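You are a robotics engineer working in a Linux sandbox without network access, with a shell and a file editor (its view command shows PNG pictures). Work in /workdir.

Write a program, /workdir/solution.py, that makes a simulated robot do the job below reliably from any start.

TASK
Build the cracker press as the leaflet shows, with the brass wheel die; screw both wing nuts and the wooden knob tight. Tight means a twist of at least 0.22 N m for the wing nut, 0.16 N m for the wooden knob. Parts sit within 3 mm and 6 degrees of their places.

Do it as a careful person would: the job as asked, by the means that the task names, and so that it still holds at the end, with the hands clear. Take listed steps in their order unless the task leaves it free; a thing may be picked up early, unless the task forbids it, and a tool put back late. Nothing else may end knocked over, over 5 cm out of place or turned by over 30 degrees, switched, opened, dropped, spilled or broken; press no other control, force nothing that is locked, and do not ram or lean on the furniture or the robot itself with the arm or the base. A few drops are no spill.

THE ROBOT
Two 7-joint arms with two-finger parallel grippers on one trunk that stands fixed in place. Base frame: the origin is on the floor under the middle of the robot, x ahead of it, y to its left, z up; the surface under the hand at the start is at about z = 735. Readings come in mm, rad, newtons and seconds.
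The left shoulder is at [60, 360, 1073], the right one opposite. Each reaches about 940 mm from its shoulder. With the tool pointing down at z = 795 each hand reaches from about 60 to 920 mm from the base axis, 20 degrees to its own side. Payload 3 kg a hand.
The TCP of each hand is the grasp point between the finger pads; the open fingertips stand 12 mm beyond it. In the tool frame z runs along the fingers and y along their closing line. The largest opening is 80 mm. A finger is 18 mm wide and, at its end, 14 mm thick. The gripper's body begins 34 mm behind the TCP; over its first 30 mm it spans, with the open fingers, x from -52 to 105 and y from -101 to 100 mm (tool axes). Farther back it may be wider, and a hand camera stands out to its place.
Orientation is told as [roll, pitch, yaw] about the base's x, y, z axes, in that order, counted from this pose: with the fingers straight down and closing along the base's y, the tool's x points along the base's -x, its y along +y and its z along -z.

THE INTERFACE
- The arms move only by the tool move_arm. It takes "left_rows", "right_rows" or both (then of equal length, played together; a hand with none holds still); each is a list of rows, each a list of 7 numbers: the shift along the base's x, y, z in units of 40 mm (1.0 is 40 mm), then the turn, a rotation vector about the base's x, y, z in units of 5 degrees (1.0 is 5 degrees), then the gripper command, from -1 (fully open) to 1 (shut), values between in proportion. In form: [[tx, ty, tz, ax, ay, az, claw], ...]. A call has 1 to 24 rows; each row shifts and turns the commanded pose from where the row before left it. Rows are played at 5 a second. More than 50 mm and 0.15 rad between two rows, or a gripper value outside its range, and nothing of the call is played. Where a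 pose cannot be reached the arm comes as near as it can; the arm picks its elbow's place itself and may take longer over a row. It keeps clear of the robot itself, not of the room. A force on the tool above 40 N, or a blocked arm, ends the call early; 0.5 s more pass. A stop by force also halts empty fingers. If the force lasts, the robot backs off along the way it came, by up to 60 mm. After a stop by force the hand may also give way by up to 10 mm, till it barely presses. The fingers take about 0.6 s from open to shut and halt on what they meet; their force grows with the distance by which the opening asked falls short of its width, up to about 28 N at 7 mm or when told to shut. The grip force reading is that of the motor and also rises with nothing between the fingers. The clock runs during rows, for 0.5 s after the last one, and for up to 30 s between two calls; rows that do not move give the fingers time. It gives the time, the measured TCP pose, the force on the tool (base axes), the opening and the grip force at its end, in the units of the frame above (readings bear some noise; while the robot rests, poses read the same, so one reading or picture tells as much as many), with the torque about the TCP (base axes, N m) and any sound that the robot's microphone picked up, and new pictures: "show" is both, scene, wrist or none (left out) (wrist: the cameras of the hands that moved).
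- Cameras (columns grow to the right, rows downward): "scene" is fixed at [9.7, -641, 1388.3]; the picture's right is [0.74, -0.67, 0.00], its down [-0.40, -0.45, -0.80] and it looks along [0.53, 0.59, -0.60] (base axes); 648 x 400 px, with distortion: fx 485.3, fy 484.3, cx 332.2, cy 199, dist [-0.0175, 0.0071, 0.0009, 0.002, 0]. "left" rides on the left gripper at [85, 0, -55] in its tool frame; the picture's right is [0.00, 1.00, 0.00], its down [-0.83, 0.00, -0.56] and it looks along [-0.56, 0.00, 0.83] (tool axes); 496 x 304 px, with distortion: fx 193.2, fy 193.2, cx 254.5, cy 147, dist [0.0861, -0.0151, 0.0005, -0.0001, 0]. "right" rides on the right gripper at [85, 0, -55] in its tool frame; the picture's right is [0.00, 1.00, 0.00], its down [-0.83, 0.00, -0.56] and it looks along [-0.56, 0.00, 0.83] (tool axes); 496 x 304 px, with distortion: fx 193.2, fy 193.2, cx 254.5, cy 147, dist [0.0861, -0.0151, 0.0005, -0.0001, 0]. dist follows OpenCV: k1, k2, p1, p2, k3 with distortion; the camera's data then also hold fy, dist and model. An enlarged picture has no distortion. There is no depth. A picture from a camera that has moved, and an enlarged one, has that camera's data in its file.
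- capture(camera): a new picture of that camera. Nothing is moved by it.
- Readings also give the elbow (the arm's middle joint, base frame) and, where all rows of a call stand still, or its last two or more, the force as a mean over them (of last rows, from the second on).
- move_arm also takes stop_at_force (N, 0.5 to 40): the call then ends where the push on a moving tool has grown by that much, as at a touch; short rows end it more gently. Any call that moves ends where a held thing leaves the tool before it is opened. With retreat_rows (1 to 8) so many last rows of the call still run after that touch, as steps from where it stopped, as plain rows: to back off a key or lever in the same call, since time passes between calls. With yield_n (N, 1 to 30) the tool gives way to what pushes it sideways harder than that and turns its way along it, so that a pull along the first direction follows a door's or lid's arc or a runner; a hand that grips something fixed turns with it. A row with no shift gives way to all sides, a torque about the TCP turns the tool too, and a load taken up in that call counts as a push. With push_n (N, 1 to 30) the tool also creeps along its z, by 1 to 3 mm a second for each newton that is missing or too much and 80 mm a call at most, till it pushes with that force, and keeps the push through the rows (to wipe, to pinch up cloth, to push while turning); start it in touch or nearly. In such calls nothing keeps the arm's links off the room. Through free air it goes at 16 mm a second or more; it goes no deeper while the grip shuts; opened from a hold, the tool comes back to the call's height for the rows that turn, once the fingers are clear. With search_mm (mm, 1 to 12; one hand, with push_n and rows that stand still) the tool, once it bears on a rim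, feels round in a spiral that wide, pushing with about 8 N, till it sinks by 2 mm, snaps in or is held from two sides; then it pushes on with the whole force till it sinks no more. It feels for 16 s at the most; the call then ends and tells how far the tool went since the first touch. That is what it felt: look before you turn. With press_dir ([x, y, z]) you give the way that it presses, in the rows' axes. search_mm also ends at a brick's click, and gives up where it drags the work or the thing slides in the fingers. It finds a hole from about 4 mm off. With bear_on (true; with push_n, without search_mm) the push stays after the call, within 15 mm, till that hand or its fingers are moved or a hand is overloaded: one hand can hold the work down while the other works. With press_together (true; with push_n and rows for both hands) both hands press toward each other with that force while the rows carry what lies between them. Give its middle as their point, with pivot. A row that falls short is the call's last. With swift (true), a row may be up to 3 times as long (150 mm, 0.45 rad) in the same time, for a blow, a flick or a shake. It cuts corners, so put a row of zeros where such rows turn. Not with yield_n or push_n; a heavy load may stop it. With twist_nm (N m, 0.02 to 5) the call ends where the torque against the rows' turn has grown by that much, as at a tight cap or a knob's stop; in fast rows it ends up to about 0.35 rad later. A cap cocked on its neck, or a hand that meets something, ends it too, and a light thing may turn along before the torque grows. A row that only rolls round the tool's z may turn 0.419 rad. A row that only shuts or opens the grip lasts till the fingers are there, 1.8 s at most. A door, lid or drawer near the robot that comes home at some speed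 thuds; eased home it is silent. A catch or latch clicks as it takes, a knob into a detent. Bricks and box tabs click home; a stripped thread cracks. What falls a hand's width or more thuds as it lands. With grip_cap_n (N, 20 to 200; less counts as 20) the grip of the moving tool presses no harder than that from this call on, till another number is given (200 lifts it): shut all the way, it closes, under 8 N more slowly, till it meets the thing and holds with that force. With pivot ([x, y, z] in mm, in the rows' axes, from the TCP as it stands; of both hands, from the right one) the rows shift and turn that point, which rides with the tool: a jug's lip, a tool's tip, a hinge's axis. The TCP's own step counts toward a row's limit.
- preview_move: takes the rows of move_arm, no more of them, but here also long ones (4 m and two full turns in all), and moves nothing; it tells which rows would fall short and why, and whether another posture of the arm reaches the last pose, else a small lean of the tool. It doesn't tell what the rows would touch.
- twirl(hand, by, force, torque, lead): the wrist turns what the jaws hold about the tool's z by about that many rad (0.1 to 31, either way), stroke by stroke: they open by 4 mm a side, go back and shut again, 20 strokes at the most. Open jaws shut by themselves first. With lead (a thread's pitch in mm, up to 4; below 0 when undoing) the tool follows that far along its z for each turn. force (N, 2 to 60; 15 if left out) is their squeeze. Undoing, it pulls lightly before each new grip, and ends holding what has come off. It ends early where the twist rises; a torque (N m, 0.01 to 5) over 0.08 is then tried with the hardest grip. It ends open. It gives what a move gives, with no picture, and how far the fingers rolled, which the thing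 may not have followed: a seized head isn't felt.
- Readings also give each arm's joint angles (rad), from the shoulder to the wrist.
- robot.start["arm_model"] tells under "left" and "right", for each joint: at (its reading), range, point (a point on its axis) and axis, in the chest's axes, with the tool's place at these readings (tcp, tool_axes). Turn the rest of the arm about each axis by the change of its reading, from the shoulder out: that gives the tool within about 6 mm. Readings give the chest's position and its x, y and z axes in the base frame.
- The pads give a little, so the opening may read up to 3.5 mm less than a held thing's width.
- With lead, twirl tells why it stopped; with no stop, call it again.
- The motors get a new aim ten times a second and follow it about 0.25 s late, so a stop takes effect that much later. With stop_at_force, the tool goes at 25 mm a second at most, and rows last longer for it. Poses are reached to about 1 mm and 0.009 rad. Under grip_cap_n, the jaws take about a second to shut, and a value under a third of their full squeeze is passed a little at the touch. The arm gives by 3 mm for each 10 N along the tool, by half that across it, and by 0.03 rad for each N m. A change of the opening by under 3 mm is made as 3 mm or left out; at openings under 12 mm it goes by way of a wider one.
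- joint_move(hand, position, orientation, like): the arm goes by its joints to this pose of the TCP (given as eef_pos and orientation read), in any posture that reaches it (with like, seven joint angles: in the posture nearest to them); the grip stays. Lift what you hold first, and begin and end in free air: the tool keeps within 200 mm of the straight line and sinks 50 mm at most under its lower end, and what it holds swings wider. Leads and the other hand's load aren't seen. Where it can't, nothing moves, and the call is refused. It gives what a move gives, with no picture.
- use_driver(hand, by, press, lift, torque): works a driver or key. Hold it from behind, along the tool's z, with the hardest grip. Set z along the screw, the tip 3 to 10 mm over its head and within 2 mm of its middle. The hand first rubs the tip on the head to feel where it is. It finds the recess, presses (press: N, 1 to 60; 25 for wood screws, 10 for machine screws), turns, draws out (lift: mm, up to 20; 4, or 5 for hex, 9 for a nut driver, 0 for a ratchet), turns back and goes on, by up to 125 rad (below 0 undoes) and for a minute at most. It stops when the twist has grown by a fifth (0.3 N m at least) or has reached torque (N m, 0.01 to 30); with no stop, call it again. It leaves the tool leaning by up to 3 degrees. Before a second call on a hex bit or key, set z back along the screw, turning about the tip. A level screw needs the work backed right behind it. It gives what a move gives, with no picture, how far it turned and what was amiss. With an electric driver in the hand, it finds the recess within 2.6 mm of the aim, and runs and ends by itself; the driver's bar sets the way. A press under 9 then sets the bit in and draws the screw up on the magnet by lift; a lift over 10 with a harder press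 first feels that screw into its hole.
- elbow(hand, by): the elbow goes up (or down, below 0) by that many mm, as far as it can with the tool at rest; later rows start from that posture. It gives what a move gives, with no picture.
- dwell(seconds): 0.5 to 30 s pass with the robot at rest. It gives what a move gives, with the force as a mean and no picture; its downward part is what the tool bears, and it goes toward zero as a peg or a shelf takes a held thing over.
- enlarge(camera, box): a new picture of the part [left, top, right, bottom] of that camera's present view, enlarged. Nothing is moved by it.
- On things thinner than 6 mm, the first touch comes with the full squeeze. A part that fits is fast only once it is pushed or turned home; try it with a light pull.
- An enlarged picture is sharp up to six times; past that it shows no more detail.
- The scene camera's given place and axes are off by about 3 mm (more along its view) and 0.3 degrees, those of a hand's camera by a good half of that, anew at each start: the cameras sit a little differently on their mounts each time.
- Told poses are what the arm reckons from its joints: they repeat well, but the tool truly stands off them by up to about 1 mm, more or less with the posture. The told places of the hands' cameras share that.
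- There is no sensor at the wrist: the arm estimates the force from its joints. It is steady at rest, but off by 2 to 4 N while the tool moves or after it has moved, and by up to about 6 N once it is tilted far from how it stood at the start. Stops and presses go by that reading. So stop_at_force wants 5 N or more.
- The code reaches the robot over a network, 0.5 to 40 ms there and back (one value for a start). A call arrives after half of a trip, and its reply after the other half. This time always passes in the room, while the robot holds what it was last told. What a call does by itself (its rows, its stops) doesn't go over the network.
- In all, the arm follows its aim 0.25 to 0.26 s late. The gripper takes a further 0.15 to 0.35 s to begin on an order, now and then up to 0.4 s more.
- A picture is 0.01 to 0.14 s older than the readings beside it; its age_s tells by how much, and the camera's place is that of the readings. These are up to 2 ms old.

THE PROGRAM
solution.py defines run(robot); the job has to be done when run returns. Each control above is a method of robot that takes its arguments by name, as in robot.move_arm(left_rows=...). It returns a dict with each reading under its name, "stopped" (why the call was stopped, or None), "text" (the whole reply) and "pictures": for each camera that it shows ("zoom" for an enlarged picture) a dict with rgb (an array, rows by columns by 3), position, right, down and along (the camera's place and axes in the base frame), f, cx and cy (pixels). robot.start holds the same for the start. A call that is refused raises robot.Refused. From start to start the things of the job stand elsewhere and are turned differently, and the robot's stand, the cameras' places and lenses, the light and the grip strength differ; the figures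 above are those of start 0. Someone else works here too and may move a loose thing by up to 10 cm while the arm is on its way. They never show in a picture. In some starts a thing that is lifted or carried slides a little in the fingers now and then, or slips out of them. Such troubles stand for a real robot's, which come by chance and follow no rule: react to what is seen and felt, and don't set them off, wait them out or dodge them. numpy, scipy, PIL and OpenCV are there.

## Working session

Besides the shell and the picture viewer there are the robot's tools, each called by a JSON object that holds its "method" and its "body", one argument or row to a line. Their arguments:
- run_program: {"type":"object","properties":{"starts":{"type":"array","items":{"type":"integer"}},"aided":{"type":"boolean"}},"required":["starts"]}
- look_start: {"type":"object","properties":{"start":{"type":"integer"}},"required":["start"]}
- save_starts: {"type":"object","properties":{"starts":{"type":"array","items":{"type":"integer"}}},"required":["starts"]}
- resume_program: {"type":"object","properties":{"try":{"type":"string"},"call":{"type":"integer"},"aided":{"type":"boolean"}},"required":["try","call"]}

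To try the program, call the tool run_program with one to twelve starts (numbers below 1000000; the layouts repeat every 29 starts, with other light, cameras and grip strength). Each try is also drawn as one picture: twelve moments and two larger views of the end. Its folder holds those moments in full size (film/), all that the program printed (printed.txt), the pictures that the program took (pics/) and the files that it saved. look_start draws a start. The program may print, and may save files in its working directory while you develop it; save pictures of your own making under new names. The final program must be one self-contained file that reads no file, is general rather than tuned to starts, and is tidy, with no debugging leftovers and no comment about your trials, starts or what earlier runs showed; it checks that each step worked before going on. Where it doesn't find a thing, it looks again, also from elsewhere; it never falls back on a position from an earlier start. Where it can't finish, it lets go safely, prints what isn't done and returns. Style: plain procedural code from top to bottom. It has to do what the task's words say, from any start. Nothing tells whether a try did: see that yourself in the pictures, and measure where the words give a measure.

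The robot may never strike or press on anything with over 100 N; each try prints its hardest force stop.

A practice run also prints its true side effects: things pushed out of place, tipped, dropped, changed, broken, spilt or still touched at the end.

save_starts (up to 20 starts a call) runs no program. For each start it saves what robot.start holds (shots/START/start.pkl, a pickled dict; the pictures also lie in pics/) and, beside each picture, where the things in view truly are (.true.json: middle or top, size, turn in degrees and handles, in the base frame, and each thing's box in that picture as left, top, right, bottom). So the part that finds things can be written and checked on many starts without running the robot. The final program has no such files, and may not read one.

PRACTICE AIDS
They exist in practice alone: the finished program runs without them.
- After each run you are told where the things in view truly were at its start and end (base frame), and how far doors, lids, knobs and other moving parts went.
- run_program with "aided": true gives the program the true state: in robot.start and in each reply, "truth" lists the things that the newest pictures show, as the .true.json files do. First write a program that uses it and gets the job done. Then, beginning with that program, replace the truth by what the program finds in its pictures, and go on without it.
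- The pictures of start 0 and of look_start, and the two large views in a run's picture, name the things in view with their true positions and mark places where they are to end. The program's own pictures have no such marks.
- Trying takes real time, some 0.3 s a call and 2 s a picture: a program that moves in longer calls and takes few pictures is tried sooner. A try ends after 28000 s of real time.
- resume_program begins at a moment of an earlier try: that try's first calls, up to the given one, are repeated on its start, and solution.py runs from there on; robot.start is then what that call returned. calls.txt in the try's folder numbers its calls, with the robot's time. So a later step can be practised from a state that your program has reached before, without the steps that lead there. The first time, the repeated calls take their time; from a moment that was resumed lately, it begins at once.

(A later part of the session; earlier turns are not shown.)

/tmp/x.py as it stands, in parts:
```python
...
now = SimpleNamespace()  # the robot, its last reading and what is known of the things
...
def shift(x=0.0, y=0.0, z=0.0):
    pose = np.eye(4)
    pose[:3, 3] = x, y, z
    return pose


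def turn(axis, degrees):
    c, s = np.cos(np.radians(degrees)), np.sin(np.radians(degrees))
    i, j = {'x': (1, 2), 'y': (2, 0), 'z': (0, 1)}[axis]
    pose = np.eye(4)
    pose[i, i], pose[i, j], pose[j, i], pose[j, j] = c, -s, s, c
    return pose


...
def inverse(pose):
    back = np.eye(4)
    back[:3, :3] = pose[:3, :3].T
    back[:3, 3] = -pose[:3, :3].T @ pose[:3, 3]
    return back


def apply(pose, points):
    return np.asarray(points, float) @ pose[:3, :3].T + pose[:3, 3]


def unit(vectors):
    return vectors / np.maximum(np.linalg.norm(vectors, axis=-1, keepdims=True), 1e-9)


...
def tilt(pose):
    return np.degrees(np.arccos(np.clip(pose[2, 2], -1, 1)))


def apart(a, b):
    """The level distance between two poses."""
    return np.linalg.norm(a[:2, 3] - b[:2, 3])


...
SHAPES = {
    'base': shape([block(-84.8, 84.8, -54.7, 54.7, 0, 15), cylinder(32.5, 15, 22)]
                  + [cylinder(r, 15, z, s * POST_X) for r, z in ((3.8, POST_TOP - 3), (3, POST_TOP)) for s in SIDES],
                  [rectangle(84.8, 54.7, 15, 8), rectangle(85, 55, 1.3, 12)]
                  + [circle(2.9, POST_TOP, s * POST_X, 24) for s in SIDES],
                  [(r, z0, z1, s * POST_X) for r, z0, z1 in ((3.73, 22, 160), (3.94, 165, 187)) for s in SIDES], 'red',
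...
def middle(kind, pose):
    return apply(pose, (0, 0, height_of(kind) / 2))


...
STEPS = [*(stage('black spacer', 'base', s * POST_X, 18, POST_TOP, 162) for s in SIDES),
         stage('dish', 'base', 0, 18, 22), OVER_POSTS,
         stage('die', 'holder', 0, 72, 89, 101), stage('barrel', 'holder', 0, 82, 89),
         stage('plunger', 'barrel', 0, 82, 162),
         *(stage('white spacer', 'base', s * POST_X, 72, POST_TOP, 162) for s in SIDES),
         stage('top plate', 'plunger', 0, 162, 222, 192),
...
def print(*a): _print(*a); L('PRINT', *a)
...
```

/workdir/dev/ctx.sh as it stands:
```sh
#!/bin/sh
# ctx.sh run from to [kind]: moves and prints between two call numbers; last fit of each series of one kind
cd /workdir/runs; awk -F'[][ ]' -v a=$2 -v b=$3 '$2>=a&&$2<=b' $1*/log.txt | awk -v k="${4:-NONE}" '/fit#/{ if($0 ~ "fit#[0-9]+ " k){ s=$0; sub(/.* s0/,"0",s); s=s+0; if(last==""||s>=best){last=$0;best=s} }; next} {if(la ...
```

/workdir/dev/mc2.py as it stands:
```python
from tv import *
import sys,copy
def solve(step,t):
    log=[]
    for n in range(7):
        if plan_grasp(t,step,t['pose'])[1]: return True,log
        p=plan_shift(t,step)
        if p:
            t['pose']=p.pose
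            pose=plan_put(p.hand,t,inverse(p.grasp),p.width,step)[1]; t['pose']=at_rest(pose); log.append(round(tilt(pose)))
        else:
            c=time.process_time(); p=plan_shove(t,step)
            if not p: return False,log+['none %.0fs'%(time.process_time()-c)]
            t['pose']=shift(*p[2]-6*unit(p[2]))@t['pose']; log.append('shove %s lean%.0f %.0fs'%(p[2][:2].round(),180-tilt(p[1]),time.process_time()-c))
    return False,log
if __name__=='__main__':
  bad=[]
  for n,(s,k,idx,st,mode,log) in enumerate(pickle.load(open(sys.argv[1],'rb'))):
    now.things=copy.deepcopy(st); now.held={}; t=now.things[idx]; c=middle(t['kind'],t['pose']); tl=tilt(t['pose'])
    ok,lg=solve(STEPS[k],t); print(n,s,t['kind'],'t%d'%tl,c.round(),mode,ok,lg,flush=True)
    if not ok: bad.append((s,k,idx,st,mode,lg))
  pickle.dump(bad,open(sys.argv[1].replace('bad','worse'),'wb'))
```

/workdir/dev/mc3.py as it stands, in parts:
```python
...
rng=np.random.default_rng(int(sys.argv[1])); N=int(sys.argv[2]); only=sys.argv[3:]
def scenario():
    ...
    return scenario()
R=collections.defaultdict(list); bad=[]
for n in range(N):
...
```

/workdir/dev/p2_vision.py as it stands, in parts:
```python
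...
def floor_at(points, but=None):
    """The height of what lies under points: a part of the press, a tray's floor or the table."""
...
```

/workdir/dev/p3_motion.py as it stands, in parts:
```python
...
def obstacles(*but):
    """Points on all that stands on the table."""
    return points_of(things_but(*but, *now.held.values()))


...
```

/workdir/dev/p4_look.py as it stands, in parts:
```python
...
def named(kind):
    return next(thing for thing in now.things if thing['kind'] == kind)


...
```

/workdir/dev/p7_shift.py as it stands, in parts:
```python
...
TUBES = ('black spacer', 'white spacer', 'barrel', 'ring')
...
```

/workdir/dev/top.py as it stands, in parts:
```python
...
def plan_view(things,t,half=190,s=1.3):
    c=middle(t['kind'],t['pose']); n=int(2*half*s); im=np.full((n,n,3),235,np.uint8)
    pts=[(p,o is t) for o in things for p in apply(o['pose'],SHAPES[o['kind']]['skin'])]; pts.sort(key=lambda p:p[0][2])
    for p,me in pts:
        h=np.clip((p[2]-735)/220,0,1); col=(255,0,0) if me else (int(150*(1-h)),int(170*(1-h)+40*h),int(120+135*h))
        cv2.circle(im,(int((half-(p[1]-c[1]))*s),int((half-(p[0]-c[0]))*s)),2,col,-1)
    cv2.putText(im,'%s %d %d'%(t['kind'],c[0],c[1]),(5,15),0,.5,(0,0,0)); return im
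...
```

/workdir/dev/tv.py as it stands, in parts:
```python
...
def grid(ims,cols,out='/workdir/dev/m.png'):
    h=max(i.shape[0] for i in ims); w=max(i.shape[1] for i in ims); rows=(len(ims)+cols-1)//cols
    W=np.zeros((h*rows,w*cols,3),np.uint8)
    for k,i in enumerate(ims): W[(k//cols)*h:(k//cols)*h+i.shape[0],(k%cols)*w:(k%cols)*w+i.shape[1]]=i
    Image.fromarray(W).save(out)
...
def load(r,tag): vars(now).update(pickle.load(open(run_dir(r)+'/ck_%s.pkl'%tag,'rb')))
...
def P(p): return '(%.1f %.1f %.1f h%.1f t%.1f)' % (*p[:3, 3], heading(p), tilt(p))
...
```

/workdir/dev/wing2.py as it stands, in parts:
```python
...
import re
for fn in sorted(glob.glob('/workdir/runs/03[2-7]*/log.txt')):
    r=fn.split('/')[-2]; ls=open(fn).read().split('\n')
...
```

```bash
cd /workdir && dev/ctx.sh 042_start24 405 460 "nut" 170 | grep -v "look_at_seat\|None s0"; echo -----; dev/ctx.sh 042_start22 110 162 "black spacer" 170 | grep -v "look_at_seat\|None s0"
```

```text
[405 684s]    mv r 24 (609.0 -171.8 926.8 y82.4 t0.0) w16.0 q7 -59 q2,16,16 {'twist_nm': 0.5} STOP the torque grew by the amount asked; the commanded pose is now the mea 
[405 684s] 
[406 685s]    mv r 16 (609.0 -171.8 926.8 y81.3 t0.0) w16.0 q7 -58 q2,16,16 {'twist_nm': 0.5} STOP the torque grew by the amount asked; the commanded pose is now the mea 
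[406 685s] 
[407 686s]    mv r 1 (608.9 -171.8 926.8 y81.4 t0.0) w28.0 q7 -58 q2,16,16   
[408 688s]    mv r 5 (608.3 -171.5 976.5 y81.3 t0.0) w28.0 q7 -59 q2,12,17   
[409 688s] fit#646 nut [127] (608.9 -171.2 909.0 h-65.6 t0.0) moved [-0.   0.2  0. ] s0.82 
[409 688s] ==== checkpoint 10 real 1279
[409 688s] plan_put right -> (6, '(646.3 -493.1 749.3 h-60.0 t90.4)') cpu 0.7
[409 688s] plan_shift -> ('right', '(-0.0 15.0 5.9 y90.0 t90.4)', 16, False) cpu 0.9
[410 692s]    mv r 12 (555.0 -499.0 912.5 y71.1 t0.2) w28.0 q7 -87 q-18,8,2   
[411 692s] fit#648 nut [128] (554.8 -491.9 743.1 h-12.1 t90.1) moved [-1.5  0.1 -0.2] s0.50 
[412 696s]    mv r 9 (553.6 -497.9 789.0 y79.9 t0.6) w28.0 q7 -92 q-18,25,2   
[413 696s] fit#706 nut [129] (554.6 -491.0 743.3 h-15.6 t91.1) moved [ 1.  -1.7  0. ] s0.72 
[414 698s]    mv r 3 (552.5 -497.1 769.6 y75.1 t0.4) w28.0 q7 -89 q-18,28,2   
[415 700s]    mv r 3 (553.8 -497.3 761.7 y74.6 t0.7) w28.0 q7 -89 q-18,29,2 {7.0} STOP the force on the tool changed by as much as was asked; the commanded p 
[415 700s] PRINT nut: the nut is not between the fingers
[416 701s]    mv r 1 (552.7 -497.5 761.5 y74.6 t0.7) w40.0 q7 -89 q-18,29,2   
[417 702s]    mv r 6 (552.9 -497.0 801.5 y74.6 t0.7) w40.0 q7 -89 q-19,23,3   
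[418 708s]    mv r 24 (554.6 -459.4 953.3 y-61.1 t12.5) w80.0 q7 39 q-9,5,-4   
[419 709s]    mv r 5 (554.9 -450.9 1019.9 y-89.8 t14.9) w80.0 q7 65 q-9,-2,-5   
[421 712s]    mv r 12 (516.0 -481.5 1020.1 y-14.7 t14.9) w80.0 q7 -0 q-9,-1,-4   
[423 715s]    mv r 12 (535.0 -526.2 1020.5 y60.1 t15.1) w80.0 q7 -65 q-10,-2,-4   
[424 715s] fit#716 nut [130, 131, 132] (649.8 -67.1 909.0 h-131.4 t0.0) moved [0. 0. 0.] s0.00 
[424 715s] find nut (554.1 -491.6 743.2 h-16.9 t90.2) s0.58
[424 715s] fit#728 nut [130, 131, 132] (649.8 -67.1 921.0 h-141.4 t0.0) moved [0. 0. 0.] s0.00 
[424 715s] find_anyhow -> ('(554.1 -491.6 743.2 h-16.9 t90.2)', (0.5770928877552243)) cpu 3.1
[424 715s] plan_put right -> (6, '(646.3 -493.1 749.3 h-60.0 t90.2)') cpu 0.6
[424 715s] plan_shift -> ('right', '(0.0 15.0 6.0 y90.0 t90.2)', 16, False) cpu 0.8
[425 722s]    mv r 8 (552.6 -497.3 912.8 y73.1 t0.3) w29.2 q7 -89 q-11,7,-4   
[426 722s] fit#742 nut [133] (553.5 -492.8 746.1 h-13.0 t90.1) moved [-0.3 -1.4 -1.1] s0.51 
[427 725s]    mv r 9 (552.9 -497.4 789.8 y73.0 t0.4) w29.2 q7 -91 q-13,24,-2   
[428 725s] fit#787 nut [134] (554.1 -490.4 743.2 h-16.6 t90.2) moved [ 0.5 -0.9 -0. ] s0.76 
[429 728s]    mv r 3 (552.7 -496.2 769.1 y73.6 t0.2) w29.2 q7 -91 q-12,28,-2   
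[430 729s]    mv r 3 (553.5 -496.1 761.4 y73.6 t0.2) w29.2 q7 -91 q-13,29,-2 {7.0} STOP the force on the tool changed by as much as was asked; the commanded p 
[430 729s] PRINT nut: the nut is not between the fingers
[431 731s]    mv r 1 (552.4 -496.3 761.1 y73.6 t0.2) w41.2 q7 -91 q-13,29,-2   
[432 732s]    mv r 6 (552.5 -496.3 800.9 y73.6 t0.2) w41.2 q7 -90 q-12,23,-2   
[433 738s]    mv r 24 (554.4 -456.8 975.8 y-68.1 t12.8) w80.0 q7 46 q-2,3,-11   
[434 739s]    mv r 4 (554.2 -450.0 1020.0 y-89.8 t14.8) w80.0 q7 66 q-3,-2,-11   
[436 742s]    mv r 12 (514.7 -479.9 1020.8 y-14.9 t14.8) w80.0 q7 0 q-4,-1,-10   
[438 745s]    mv r 13 (534.1 -525.1 1019.9 y60.3 t15.2) w80.0 q7 -65 q-4,-2,-9   
[439 745s] fit#798 nut [135, 136, 137] (649.8 -67.1 909.0 h-131.4 t0.0) moved [0. 0. 0.] s0.00 
[439 745s] find nut (552.4 -490.7 743.2 h-15.0 t90.1) s0.56
[439 745s] fit#810 nut [135, 136, 137] (649.8 -67.1 921.0 h-141.4 t0.0) moved [0. 0. 0.] s0.00 
[439 745s] find_anyhow -> ('(552.4 -490.7 743.2 h-15.0 t90.1)', (0.5558729549798417)) cpu 3.9
[439 745s] plan_shove -> ('right', '(546.0 -463.4 753.7 y135.0 t42.0)', array([ -9. , -33.8])) cpu 1.1
[440 754s]    mv r 13 (546.0 -463.3 915.3 y135.2 t42.2) w0.0 q7 -52 q-2,3,-10   
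[441 754s] fit#815 nut [138] (556.7 -492.9 743.0 h-28.3 t88.9) moved [ 4.7 -1.  -0.3] s0.45 
[441 754s] find nut (557.1 -493.2 743.3 h-30.0 t89.5) s0.40
[442 759s]    mv r 12 (546.0 -463.8 783.9 y135.1 t41.8) w0.0 q7 -21 q-4,24,-6   
[443 761s]    mv r 8 (546.3 -464.1 753.4 y135.0 t41.8) w0.0 q7 -17 q-4,29,-4 {7.0}  
[444 764s]    mv r 9 (536.7 -497.6 753.4 y135.1 t41.8) w0.0 q7 -14 q-8,29,-5 {15}  
[445 765s]    mv r 3 (538.5 -492.7 753.7 y135.0 t41.8) w0.0 q7 -15 q-7,29,-5   
[446 767s]    mv r 9 (538.2 -493.1 842.7 y135.1 t41.8) w0.0 q7 -30 q-5,15,-10   
[447 767s] fit#840 nut [139] (552.0 -518.8 742.8 h-25.0 t88.6) moved [-3.3  3.8 -0.4] s0.19 
[447 767s] find nut (554.1 -506.4 743.2 h-11.9 t89.9) s0.46
[447 767s] plan_put right -> (6, '(632.0 -489.3 749.3 h30.0 t89.9)') cpu 1.1
[447 767s] plan_shift -> ('right', '(0.0 15.0 6.0 y0.0 t89.9)', 13, False) cpu 1.3
[448 776s]    mv r 24 (553.0 -511.9 912.3 y-12.0 t0.4) w26.0 q7 -7 q-5,8,-11   
[449 776s]    mv r 1 (553.0 -511.8 912.4 y-12.0 t0.3) w26.0 q7 -7 q-5,8,-11   
[450 776s] fit#857 nut [140] (553.2 -507.1 744.7 h-10.5 t90.0) moved [-0.8 -0.9  1.5] s0.57 
[451 780s]    mv r 9 (552.8 -512.5 789.4 y-12.0 t0.3) w26.0 q7 -14 q-6,25,-9   
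[452 780s] fit#908 nut [141] (554.9 -507.2 743.3 h-12.9 t89.9) moved [0.1 0.3 0.1] s0.73 
[453 782s]    mv r 3 (553.3 -512.6 769.5 y-12.8 t0.4) w26.0 q7 -14 q-7,28,-8   
[454 784s]    mv r 3 (553.3 -512.8 760.3 y-12.8 t0.3) w26.0 q7 -14 q-7,30,-7 {7.0} STOP the force on the tool changed by as much as was asked; the commanded p 
[455 785s]    mv r 1 (553.5 -512.8 761.0 y-12.8 t0.5) w11.5 q7 -14 q-7,30,-7   
[456 787s]    mv r 4 (553.8 -512.7 789.9 y-12.9 t0.3) w11.5 q7 -12 q-6,25,-9 {25}  
[457 787s] fit#912 nut [142] (555.1 -506.8 773.3 h-13.5 t90.3) moved [-0.  0. -1.] s0.76 
[457 787s] plan_put right -> (6, '(632.0 -489.2 749.2 h29.5 t90.0)') cpu 0.9
[458 791s]    mv r 13 (619.8 -497.2 925.3 y21.3 t8.2) w0.0 q7 -33 q-3,18,-9  STOP the held thing left the tool; the commanded pose is now the measured o thud
[458 791s] PRINT nut: the nut slipped out of the fingers
[459 792s]    mv r 1 (619.8 -497.1 925.2 y21.2 t8.2) w12.0 q7 -33 q-3,18,-9   
[460 794s]    mv r 6 (619.5 -496.9 965.3 y21.2 t8.2) w12.0 q7 -33 q-3,15,-9   
-----
[110 229s]    mv l 4 (671.0 -22.0 780.5 y-88.9 t24.9) w16.8 q7 -44 q38,64,-2 {25}  
[111 229s] fit#236 black spacer [41] (670.0 16.1 770.5 h1.4 t84.1) moved [-1.2 -0.3  2. ] s0.78 
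[111 229s] plan_put left -> (6, '(656.2 74.4 743.8 h105.3 t83.3)') cpu 3.0
[112 237s]    mv l 23 (693.1 84.9 920.4 y15.0 t24.1) w16.8 q7 28 q25,48,-9   
[113 240s]    mv l 13 (693.1 84.9 784.5 y14.9 t23.8) w16.8 q7 26 q24,60,-7   
[114 242s]    mv l 6 (692.9 84.7 762.2 y14.8 t23.8) w16.8 q7 26 q24,62,-7 {7.0}  
[115 243s]    mv l 5 (693.1 84.7 753.2 y15.0 t24.2) w16.8 q7 26 q24,64,-6 {7.0}  
[116 244s]    mv l 1 (693.1 84.7 753.2 y15.0 t24.2) w28.8 q7 26 q24,64,-6   
[117 246s]    mv l 6 (693.1 84.7 793.5 y15.0 t24.2) w28.8 q7 26 q24,59,-7   
[117 246s] plan_put left -> ((7.7), '(478.2 -19.5 735.3 h180.0 t2.0)') cpu 2.4
[117 246s] plan_shift -> ('left', '(-0.0 4.5 40.2 y90.0 t56.0)', 18, True) cpu 3.6
[118 255s]    mv l 24 (692.8 84.9 914.7 y-121.7 t14.9) w31.8 q7 -104 q6,37,16   
[119 257s]    mv l 7 (693.7 84.6 915.2 y-164.7 t27.4) w31.8 q7 -141 q5,54,23   
[120 257s] fit#237 black spacer [42] (655.5 74.8 741.5 h105.5 t89.4) moved [ 0.5  0.5 -2.3] s0.76 
[121 260s]    mv l 9 (694.6 85.7 791.1 y-164.6 t32.4) w31.8 q7 -143 q7,70,22   
[122 260s] fit#260 black spacer [43] (656.8 74.6 744.3 h105.8 t90.1) moved [-0.   1.2  0.6] s0.80 
[123 262s]    mv l 3 (695.1 85.1 771.6 y-164.0 t33.9) w31.8 q7 -144 q8,75,22   
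[124 263s]    mv l 5 (695.1 84.6 752.2 y-164.0 t33.8) w31.8 q7 -144 q9,78,21 {7.0} STOP the force on the tool changed by as much as was asked; the commanded p 
[124 263s] PRINT black spacer: the black spacer is not between the fingers
[125 265s]    mv l 1 (695.4 85.5 752.5 y-164.0 t33.8) w43.8 q7 -144 q9,78,21   
[126 266s]    mv l 6 (695.7 85.3 792.9 y-164.0 t33.8) w43.8 q7 -143 q7,72,22   
[127 270s]    mv l 18 (665.0 113.0 1020.7 y-100.9 t14.8) w79.8 q7 -66 q18,23,8   
[129 274s]    mv l 13 (620.4 92.0 1020.2 y-25.6 t14.9) w79.8 q7 1 q23,24,2   
[131 277s]    mv l 13 (630.5 44.6 1020.7 y49.2 t15.0) w79.8 q7 67 q28,22,-3   
[132 277s] fit#279 black spacer [44, 45, 46] (532.7 93.3 753.0 h126.2 t0.0) moved [ 0.7 -0.5  0. ] s0.07 
[132 277s] find black spacer (656.3 74.6 744.9 h105.5 t91.9) s0.63
[132 277s] find black spacer (695.8 81.7 761.0 h-74.3 t95.1) s0.35
[132 277s] fit#298 black spacer [44, 45, 46] (534.6 91.0 866.9 h126.2 t0.0) moved [-3.8 -0.5 -0.1] s0.25 
[132 277s] find_anyhow -> ('(656.3 74.6 744.9 h105.5 t91.9)', (0.6266133132512961)) cpu 10.7
[132 277s] plan_put left -> ((7.7), '(478.2 -19.5 736.2 h180.0 t8.0)') cpu 3.2
[132 277s] plan_shift -> ('left', '(-0.0 7.0 39.7 y90.0 t64.0)', 18, True) cpu 5.0
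[133 300s]    mv l 24 (678.7 77.0 913.5 y-114.8 t18.2) w31.2 q7 -97 q0,36,24   
[134 302s]    mv l 8 (693.8 86.1 914.8 y-164.6 t27.8) w31.2 q7 -139 q2,55,29   
[135 302s] fit#308 black spacer [47] (655.0 74.1 740.7 h106.0 t89.9) moved [-0.1  1.4 -4.2] s0.77 
[136 305s]    mv l 9 (693.7 85.9 792.1 y-164.5 t27.8) w31.2 q7 -141 q3,65,27   
[137 305s] fit#328 black spacer [48] (656.9 74.5 744.5 h105.8 t89.8) moved [-0.  -0.3  0.3] s0.79 
[138 307s]    mv l 3 (694.6 86.1 771.4 y-164.1 t26.0) w31.2 q7 -140 q4,66,26   
[139 308s]    mv l 5 (694.5 85.4 751.6 y-164.2 t25.9) w31.2 q7 -141 q4,69,25 {7.0}  
[140 309s]    mv l 1 (694.4 85.4 751.4 y-164.2 t25.9) w16.8 q7 -141 q4,69,25   
[141 311s]    mv l 4 (694.7 86.1 781.3 y-164.2 t25.9) w16.8 q7 -140 q3,65,26 {25}  
[142 311s] fit#338 black spacer [49] (659.1 76.0 774.1 h105.7 t89.5) moved [ 2.   0.1 -0.9] s0.81 
[142 311s] plan_put left -> ((7.7), '(478.2 -19.5 736.2 h180.0 t8.0)') cpu 3.1
[143 319s]    mv l 22 (478.2 -20.8 941.4 y-90.4 t55.5) w16.8 q7 -26 q42,40,15   
[144 322s]    mv l 13 (478.3 -20.9 804.0 y-89.9 t55.5) w16.8 q7 -21 q43,54,13   
[145 324s]    mv l 6 (478.2 -21.5 782.4 y-89.9 t55.5) w16.8 q7 -20 q43,56,12 {7.0}  
[146 326s]    mv l 5 (477.9 -21.5 777.0 y-89.9 t55.6) w16.8 q7 -20 q43,57,12 {7.0} STOP the force on the tool changed by as much as was asked; the commanded p 
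[147 327s]    mv l 1 (477.9 -21.5 776.9 y-89.9 t55.5) w28.8 q7 -20 q43,57,12   
[148 329s]    mv l 6 (478.9 -20.7 816.8 y-89.9 t55.5) w28.8 q7 -21 q43,52,13   
[149 333s]    mv l 14 (478.1 -19.6 914.0 y-85.1 t0.1) w31.8 q7 -36 q18,16,24   
[150 333s] fit#339 black spacer [50] (477.8 -20.6 732.6 h180.0 t0.0) moved [ 0.3  1.  -2.4] s0.74 
[151 335s]    mv l 7 (477.8 -19.1 818.8 y-85.1 t0.1) w31.8 q7 -31 q21,28,19   
[152 335s] fit#364 black spacer [51] (477.9 -20.1 735.1 h180.0 t0.0) moved [-0.   0.2  0.1] s0.97 
[153 336s]    mv l 3 (478.1 -20.6 798.9 y-85.1 t0.1) w31.8 q7 -30 q22,30,17   
[154 338s]    mv l 5 (478.0 -20.5 776.9 y-85.1 t0.1) w31.8 q7 -29 q24,33,16 {7.0}  
[155 339s]    mv l 1 (478.2 -20.3 777.2 y-85.1 t0.2) w16.8 q7 -28 q24,33,16   
[156 341s]    mv l 4 (478.3 -19.8 807.7 y-85.0 t0.2) w16.8 q7 -30 q22,29,18 {25}  
[157 345s]    mv l 16 (501.8 75.3 988.2 y-148.9 t0.2) w16.8 q7 -115 q5,2,27   
[160 348s]    mv l 13 (540.1 60.2 987.5 y-76.3 t0.3) w0.0 q7 -41 q9,9,22  STOP the held thing left the tool; the commanded pose is now the measured o thud
[160 348s] PRINT black spacer: the black spacer slipped out of the fingers
[161 349s]    mv l 1 (540.2 60.1 987.4 y-76.4 t0.3) w12.0 q7 -41 q9,9,22   
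[162 351s]    mv l 6 (539.6 59.8 1027.4 y-76.4 t0.3) w12.0 q7 -43 q9,6,22   
```

```bash
cd /workdir && cat > dev/slips.py <<'E'
import re,glob,collections
C=collections.Counter(); S=collections.defaultdict(list)
for fn in sorted(glob.glob('/workdir/runs/03[2-7]*/log.txt')+glob.glob('/workdir/runs/04[2-9]*/log.txt')):
    r=fn.split('/')[-2]; ls=open(fn).read().split('\n'); kind=None; cur=None
    for i,l in enumerate(ls):
        m=re.search(r'fit#\d+ ([a-z ]+) \[\d+\] .* t([\d.]+)\) moved',l)
        if m: kind,tl=m.group(1),float(m.group(2))
        if "'stop_at_force': 25" in l:
            w=float(re.search(r' w([\d.]+)',ls[i-1]).group(1)); lean=float(re.search(r' t([\d.]+)\)',ls[i-1]).group(1))
            cur=(kind,'lying' if tl>45 else 'up', ('w%d'%(12 if w<13 else 14 if w<20 else 36)) if kind=='nut' and tl>45 else ''); C[cur]+=1; t0=float(re.search(r'(\d+)s\]',l).group(1)); w0=w
        if 'PRINT' in l and 'slipped' in l: S[cur].append('%s:%ds,w%.1f'%(r[:3]+'_'+r[9:],float(re.search(r'(\d+)s\]',l).group(1))-t0,w0))
for k in sorted(C): print(k,C[k],len(S[k]),' '.join(S[k]))
E
python3 dev/slips.py; sed -i "s/03\[2-7\]\*/042*/" dev/wing2.py; cd dev; python3 wing2.py
```

```text
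('barrel', 'lying', '') 2 0 
('barrel', 'up', '') 35 2 032_48:4s,w47.1 037_63:2s,w47.5
('black spacer', 'lying', '') 4 0 
('black spacer', 'up', '') 74 5 032_46:10s,w16.9 037_60:17s,w17.1 042_22:3s,w16.8 042_22:7s,w16.8 042_26:2s,w17.0
('die', 'up', '') 36 1 034_34:4s,w46.1
('dish', 'up', '') 37 1 034_36:2s,w55.8
('holder', 'up', '') 37 5 032_48:41s,w57.0 033_76:0s,w56.8 034_33:59s,w57.2 034_36:0s,w56.8 042_24:0s,w56.8
('knob', 'lying', '') 1 0 
('knob', 'up', '') 30 3 032_45:4s,w46.4 032_46:2s,w46.4 037_60:3s,w46.5
('nut', 'lying', 'w12') 24 3 032_45:10s,w11.6 034_37:12s,w11.5 042_24:4s,w11.5
('nut', 'lying', 'w14') 12 1 032_46:7s,w14.0
('nut', 'lying', 'w36') 57 8 032_46:9s,w34.9 032_46:3s,w36.4 033_30:0s,w35.3 034_75:12s,w34.9 037_66:138s,w34.7 037_68:6s,w35.4 042_21:11s,w35.3 042_21:1s,w35.7
('nut', 'up', '') 66 5 032_45:3s,w16.0 032_47:6s,w15.9 037_68:1s,w16.3 042_21:3s,w16.1 042_25:3s,w16.2
('plunger', 'lying', '') 2 0 
('plunger', 'up', '') 37 4 032_47:3s,w9.9 032_48:4s,w9.9 037_60:4s,w9.9 037_63:4s,w9.7
('ring', 'lying', '') 1 0 
('ring', 'up', '') 33 5 032_45:8s,w28.8 032_46:4s,w29.2 032_47:8s,w28.7 033_76:1s,w29.0 034_37:3s,w28.5
('top plate', 'up', '') 49 7 032_45:9s,w52.0 032_47:8s,w51.9 032_48:12s,w51.9 034_34:3s,w51.8 034_39:5s,w51.9 037_68:11s,w52.0 042_20:2s,w51.9
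('white spacer', 'lying', '') 4 0 
('white spacer', 'up', '') 72 6 032_45:13s,w17.2 032_45:4s,w17.2 032_46:9s,w17.3 032_46:38s,w17.3 032_47:16s,w17.1 037_60:4s,w17.1
042_start20 lean 18 roll  14.4 side  0.5 corner along 16.1 up -0.0 w 36.1 
042_start20 lean 40 roll   5.7 side -0.6 corner along 16.6 up -0.3 w 36.6 
042_start21 lean 18 roll  14.3 side  0.6 corner along 16.7 up 0.8 w 35.9 
042_start21 lean 37 roll -20.7 side  0.2 corner along 16.1 up 0.2 w 35.3 
042_start21 lean 46 roll  -4.8 side  0.8 corner along 15.9 up 0.2 w 35.7 
042_start21 lean 46 roll   2.5 side  0.3 corner along 16.8 up 0.5 w 36.5 
042_start22 lean 22 roll  14.6 side  0.7 corner along 16.6 up 0.2 w 35.4 
042_start22 lean 30 roll  20.7 side -0.5 corner along 15.6 up 0.9 w 0.0 FAIL
042_start22 lean 20 roll  14.0 side -0.3 corner along 16.2 up 0.3 w 35.7 
042_start23 lean 22 roll -14.7 side  0.1 corner along 16.8 up -0.4 w 35.9 
042_start23 lean 17 roll -20.0 side  0.1 corner along 16.1 up 0.2 w 35.3 
042_start24 lean 26 roll -14.5 side -0.6 corner along 15.6 up -0.2 w 35.5 
042_start24 lean 29 roll  -1.9 side -0.8 corner along 15.1 up 0.0 w 36.5 
042_start25 lean 18 roll  14.6 side -0.6 corner along 17.1 up 1.0 w 35.8 
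042_start25 lean 18 roll   0.1 side  0.1 corner along 15.6 up 0.1 w 36.7 
042_start27 lean 30 roll -14.9 side  0.2 corner along 16.2 up 0.2 w 35.3 
042_start27 lean 16 roll  19.5 side  0.6 corner along 16.1 up -0.4 w 35.3 
```

```bash
cd /workdir/dev && cp p[1-9]_*.py bak/ && cat ed.py && cat > mc4.py <<'E'
"""drops along the true carry paths, rolling until contact; writes the scenarios"""
import sys
sys.argv=[sys.argv[0]]+sys.argv[1:]
src=open('mc3.py').read().split('R=collections')[0]
exec(src)
out=[]
for n in range(N):
    s,k,step,t,mode=scenario(); p=t['pose']
    if tilt(p)>45:
        tree=cKDTree(obstacles(t)); sk=SHAPES[t['kind']]['skin']
        d=unit(p[:3,0]*(1,1,0))*rng.choice([-1,1]) if t['kind'] in TUBES else turn('z',rng.uniform(0,360))[:3,0]
        for _ in range(int(rng.exponential(50 if t['kind'] in TUBES else 15))):
            q=shift(*d)@p
            if tree.query(apply(q,sk))[0].min()>2.2: p=q; continue
            c=middle(t['kind'],p); opts=[shift(*c+d*.5)@turn('z',a)@shift(*-c)@p for a in (-2,2)]
            opts=[o for o in opts if tree.query(apply(o,sk))[0].min()>2.2]
            if not opts: break
            p=opts[0]
        if len({float(floor_at(q)) for q in apply(p,sk)[::20]})==1 and floor_at(middle(t['kind'],p))==floor_at(middle(t['kind'],t['pose'])): t['pose']=p
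    out.append((s,k,[o is t for o in now.things].index(True),copy.deepcopy(now.things),mode,[]))
pickle.dump(out,open('drops%s.pkl'%sys.argv[1],'wb'))
E
(time python3 mc4.py 21 120 black white ring) 2>&1 | tail -3 & (time python3 mc4.py 22 120 nut knob barrel plunger) 2>&1 | tail -3; wait
```

```text
def sub(f,a,b,n=1):
    s=open(f).read(); assert s.count(a)>=1,(f,a); assert n==0 or s.count(a)==n,(f,a,s.count(a)); open(f,'w').write(s.replace(a,b))
def between(f,a,b,new):
    s=open(f).read(); i=s.index(a); j=s.index(b,i) if b else len(s); open(f,'w').write(s[:i]+new+s[j:])
real	0m56.129s
user	0m52.863s
sys	0m2.899s
real	2m24.154s
user	2m10.015s
sys	0m13.560s
```

```bash
cd /workdir/dev && cat > bench.py <<'E'
from mc2 import *
import collections
R=collections.defaultdict(list); bad=[]; T0=time.process_time()
for n,(s,k,idx,st,mode,_) in enumerate(pickle.load(open(sys.argv[1],'rb'))):
    now.things=copy.deepcopy(st); now.held={}; t=now.things[idx]; p0=t['pose']
    ok,log=solve(STEPS[k],t); R[t['kind'],tilt(p0)>45].append((ok,len(log)))
    if not ok or '-v' in sys.argv:
        tr=min([o for o in now.things if 'tray' in o['kind']],key=lambda o:apart(o['pose'],p0))
        print(n,s,t['kind'],P(p0),'base',(inverse(named('base')['pose'])@p0)[:2,3].round(),'tray',apply(inverse(tr['pose']),middle(t['kind'],p0))[:2].round(),ok,log,flush=True)
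    if not ok: bad.append((s,k,idx,st,mode,log))
pickle.dump(bad,open('bad_'+sys.argv[1],'wb'))
for k in sorted(R): print(k,'%d/%d moves %.2f'%(sum(a for a,b in R[k]),len(R[k]),np.mean([b for a,b in R[k]])))
print('cpu',time.process_time()-T0)
E
timeout 570 python3 bench.py drops21.pkl > b21.txt 2>&1 & timeout 570 python3 bench.py drops22.pkl > b22.txt 2>&1; wait; cat b21.txt b22.txt
```

```text
7 14 white spacer (843.4 -61.4 743.9 h0.8 t90.0) base [-190.   15.] tray [-80. 274.] False ['none 22s']
11 9 black spacer (451.1 165.6 743.9 h-68.1 t90.0) base [ 94. -18.] tray [ 160. -128.] False ['none 14s']
13 6 black spacer (721.9 185.9 749.9 h-129.9 t90.0) base [254. -61.] tray [21. 60.] False ['none 7s']
14 2 black spacer (811.3 -7.5 743.9 h4.0 t90.0) base [-156.  -64.] tray [209. 102.] False ['none 38s']
15 3 black spacer (834.9 -1.4 743.9 h-37.1 t90.0) base [173.   6.] tray [-219.  214.] False ['none 33s']
33 0 white spacer (569.9 54.2 743.9 h-93.6 t90.0) base [ 77. 105.] tray [136. -24.] False ['none 36s']
37 18 black spacer (741.1 36.9 743.9 h4.6 t90.0) base [119.   4.] tray [225.  89.] False ['none 34s']
39 7 ring (776.8 -93.2 735.0 h-70.1 t0.0) base [  66. -100.] tray [282. 126.] False ['none 79s']
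18 19 nut (721.6 43.8 743.3 h-157.6 t90.0) base [-50. -86.] tray [-280.   96.] False ['none 14s']
34 16 nut (587.2 5.9 735.0 h-105.3 t0.0) base [-109.  -24.] tray [276. 103.] False ['none 19s']
55 7 nut (729.9 -19.7 735.0 h104.4 t0.0) base [105. -22.] tray [209.  78.] False ['none 14s']
57 10 nut (731.4 41.9 743.3 h134.2 t90.0) base [114. -38.] tray [188. 136.] False ['none 9s']
58 1 nut (612.7 -36.8 735.0 h114.1 t0.0) base [101. -25.] tray [228.  63.] False ['none 11s']
69 0 plunger (426.2 -26.1 756.5 h105.2 t97.0) base [-86.  85.] tray [203. -51.] False ['none 18s']
72 18 plunger (765.6 -16.4 756.5 h-58.3 t97.0) base [135. -52.] tray [291.  52.] False ['none 30s']
```

```bash
cd /workdir/dev && cat top.py why.py
```

```text
from tv import *
import copy
def plan_view(things,t,half=190,s=1.3):
    c=middle(t['kind'],t['pose']); n=int(2*half*s); im=np.full((n,n,3),235,np.uint8)
    pts=[(p,o is t) for o in things for p in apply(o['pose'],SHAPES[o['kind']]['skin'])]; pts.sort(key=lambda p:p[0][2])
    for p,me in pts:
        h=np.clip((p[2]-735)/220,0,1); col=(255,0,0) if me else (int(150*(1-h)),int(170*(1-h)+40*h),int(120+135*h))
        cv2.circle(im,(int((half-(p[1]-c[1]))*s),int((half-(p[0]-c[0]))*s)),2,col,-1)
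    cv2.putText(im,'%s %d %d'%(t['kind'],c[0],c[1]),(5,15),0,.5,(0,0,0)); return im
if __name__=='__main__':
    ims=[]
    for f in sys.argv[1:]:
        for s,k,idx,st,mode,log in pickle.load(open(f,'rb')): ims.append(plan_view(st,st[idx]))
    grid(ims,4)
from tv import *
def setup(s,upto):
    now.things=pickle.load(open('stock/%d.pkl'%s,'rb')); now.held={}; [t.setdefault('lost',False) for t in now.things]
    base=named('base'); set_pose(base,shift(*base_stride())@base['pose'])
    for step in STEPS[:upto]:
        t=[t for t in now.things if t['kind']==step.kind and not t['built']][0]; t['pose']=seat_of(step,step.seat); t['built']=True
def why(thing,step):
    kind=thing['kind']; pose=thing['pose']; floor=floor_at(middle(kind,pose)); rows=[]
    others=[t for t in things_but(thing) if apart(t['pose'],pose)<500]
    print(kind,pose[:3,3],heading(pose),tilt(pose),'base',named('base')['pose'][:2,3],'leaflet',named('leaflet')['pose'][:2,3],heading(named('leaflet')['pose']))
    for grasp,cock,width,cost in slanted_grasps(kind,pose,floor):
        tool=pose@grasp@cock; columns=hand_columns(width,gape(width))
        if tilt(tool)>180-STEEPEST and clears_floor(tool,columns,floor):
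            for hand in HANDS:
                if abs(roll_of(hand,tool))<135 and max(stretch(hand,tool),stretch(hand,shift(z=180)@tool))<FULL_STRETCH:
                    c=[(clearance(hand,tool,columns,points_of([t])),t['kind']) for t in others]
                    rows.append((min(c),hand,round(yaw_of(tool)),round(180-tilt(tool)),grasp[:3,3],tilt(cock),merit(hand,tool,columns,obstacles(thing),180)))
    rows.sort(key=lambda r:-r[0][0])
    for r in rows[:4]: print('   ',r)
if __name__=='__main__':
  for s,k in ((2,9),(4,9),(9,12)):
    setup(s,k); why(named(STEPS[k].kind),STEPS[k])
  setup(19,10)
  for t in now.things:
    if t['kind']=='nut' and abs(t['pose'][0,3]-501)<9: why(t,STEPS[10])
```

```bash
cd /workdir/dev && cat > t.py <<'E'
from top import *
a=pickle.load(open('drops21.pkl','rb')); b=pickle.load(open('drops22.pkl','rb'))
L=[a[i] for i in (7,11,13,14,15,33,37,39)]+[b[i] for i in (18,34,55,57,58,69,72)]
load('042_start26','0'); idx=[t['kind']=='black spacer' and not t['built'] for t in now.things].index(True)
L.append(('26',1,idx,now.things,0,[]))
pickle.dump(L,open('hard.pkl','wb'))
grid([plan_view(st,st[idx],190,1.1) for s,k,idx,st,mode,log in L],4)
E
python3 t.py
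```

```text
(no output)
```

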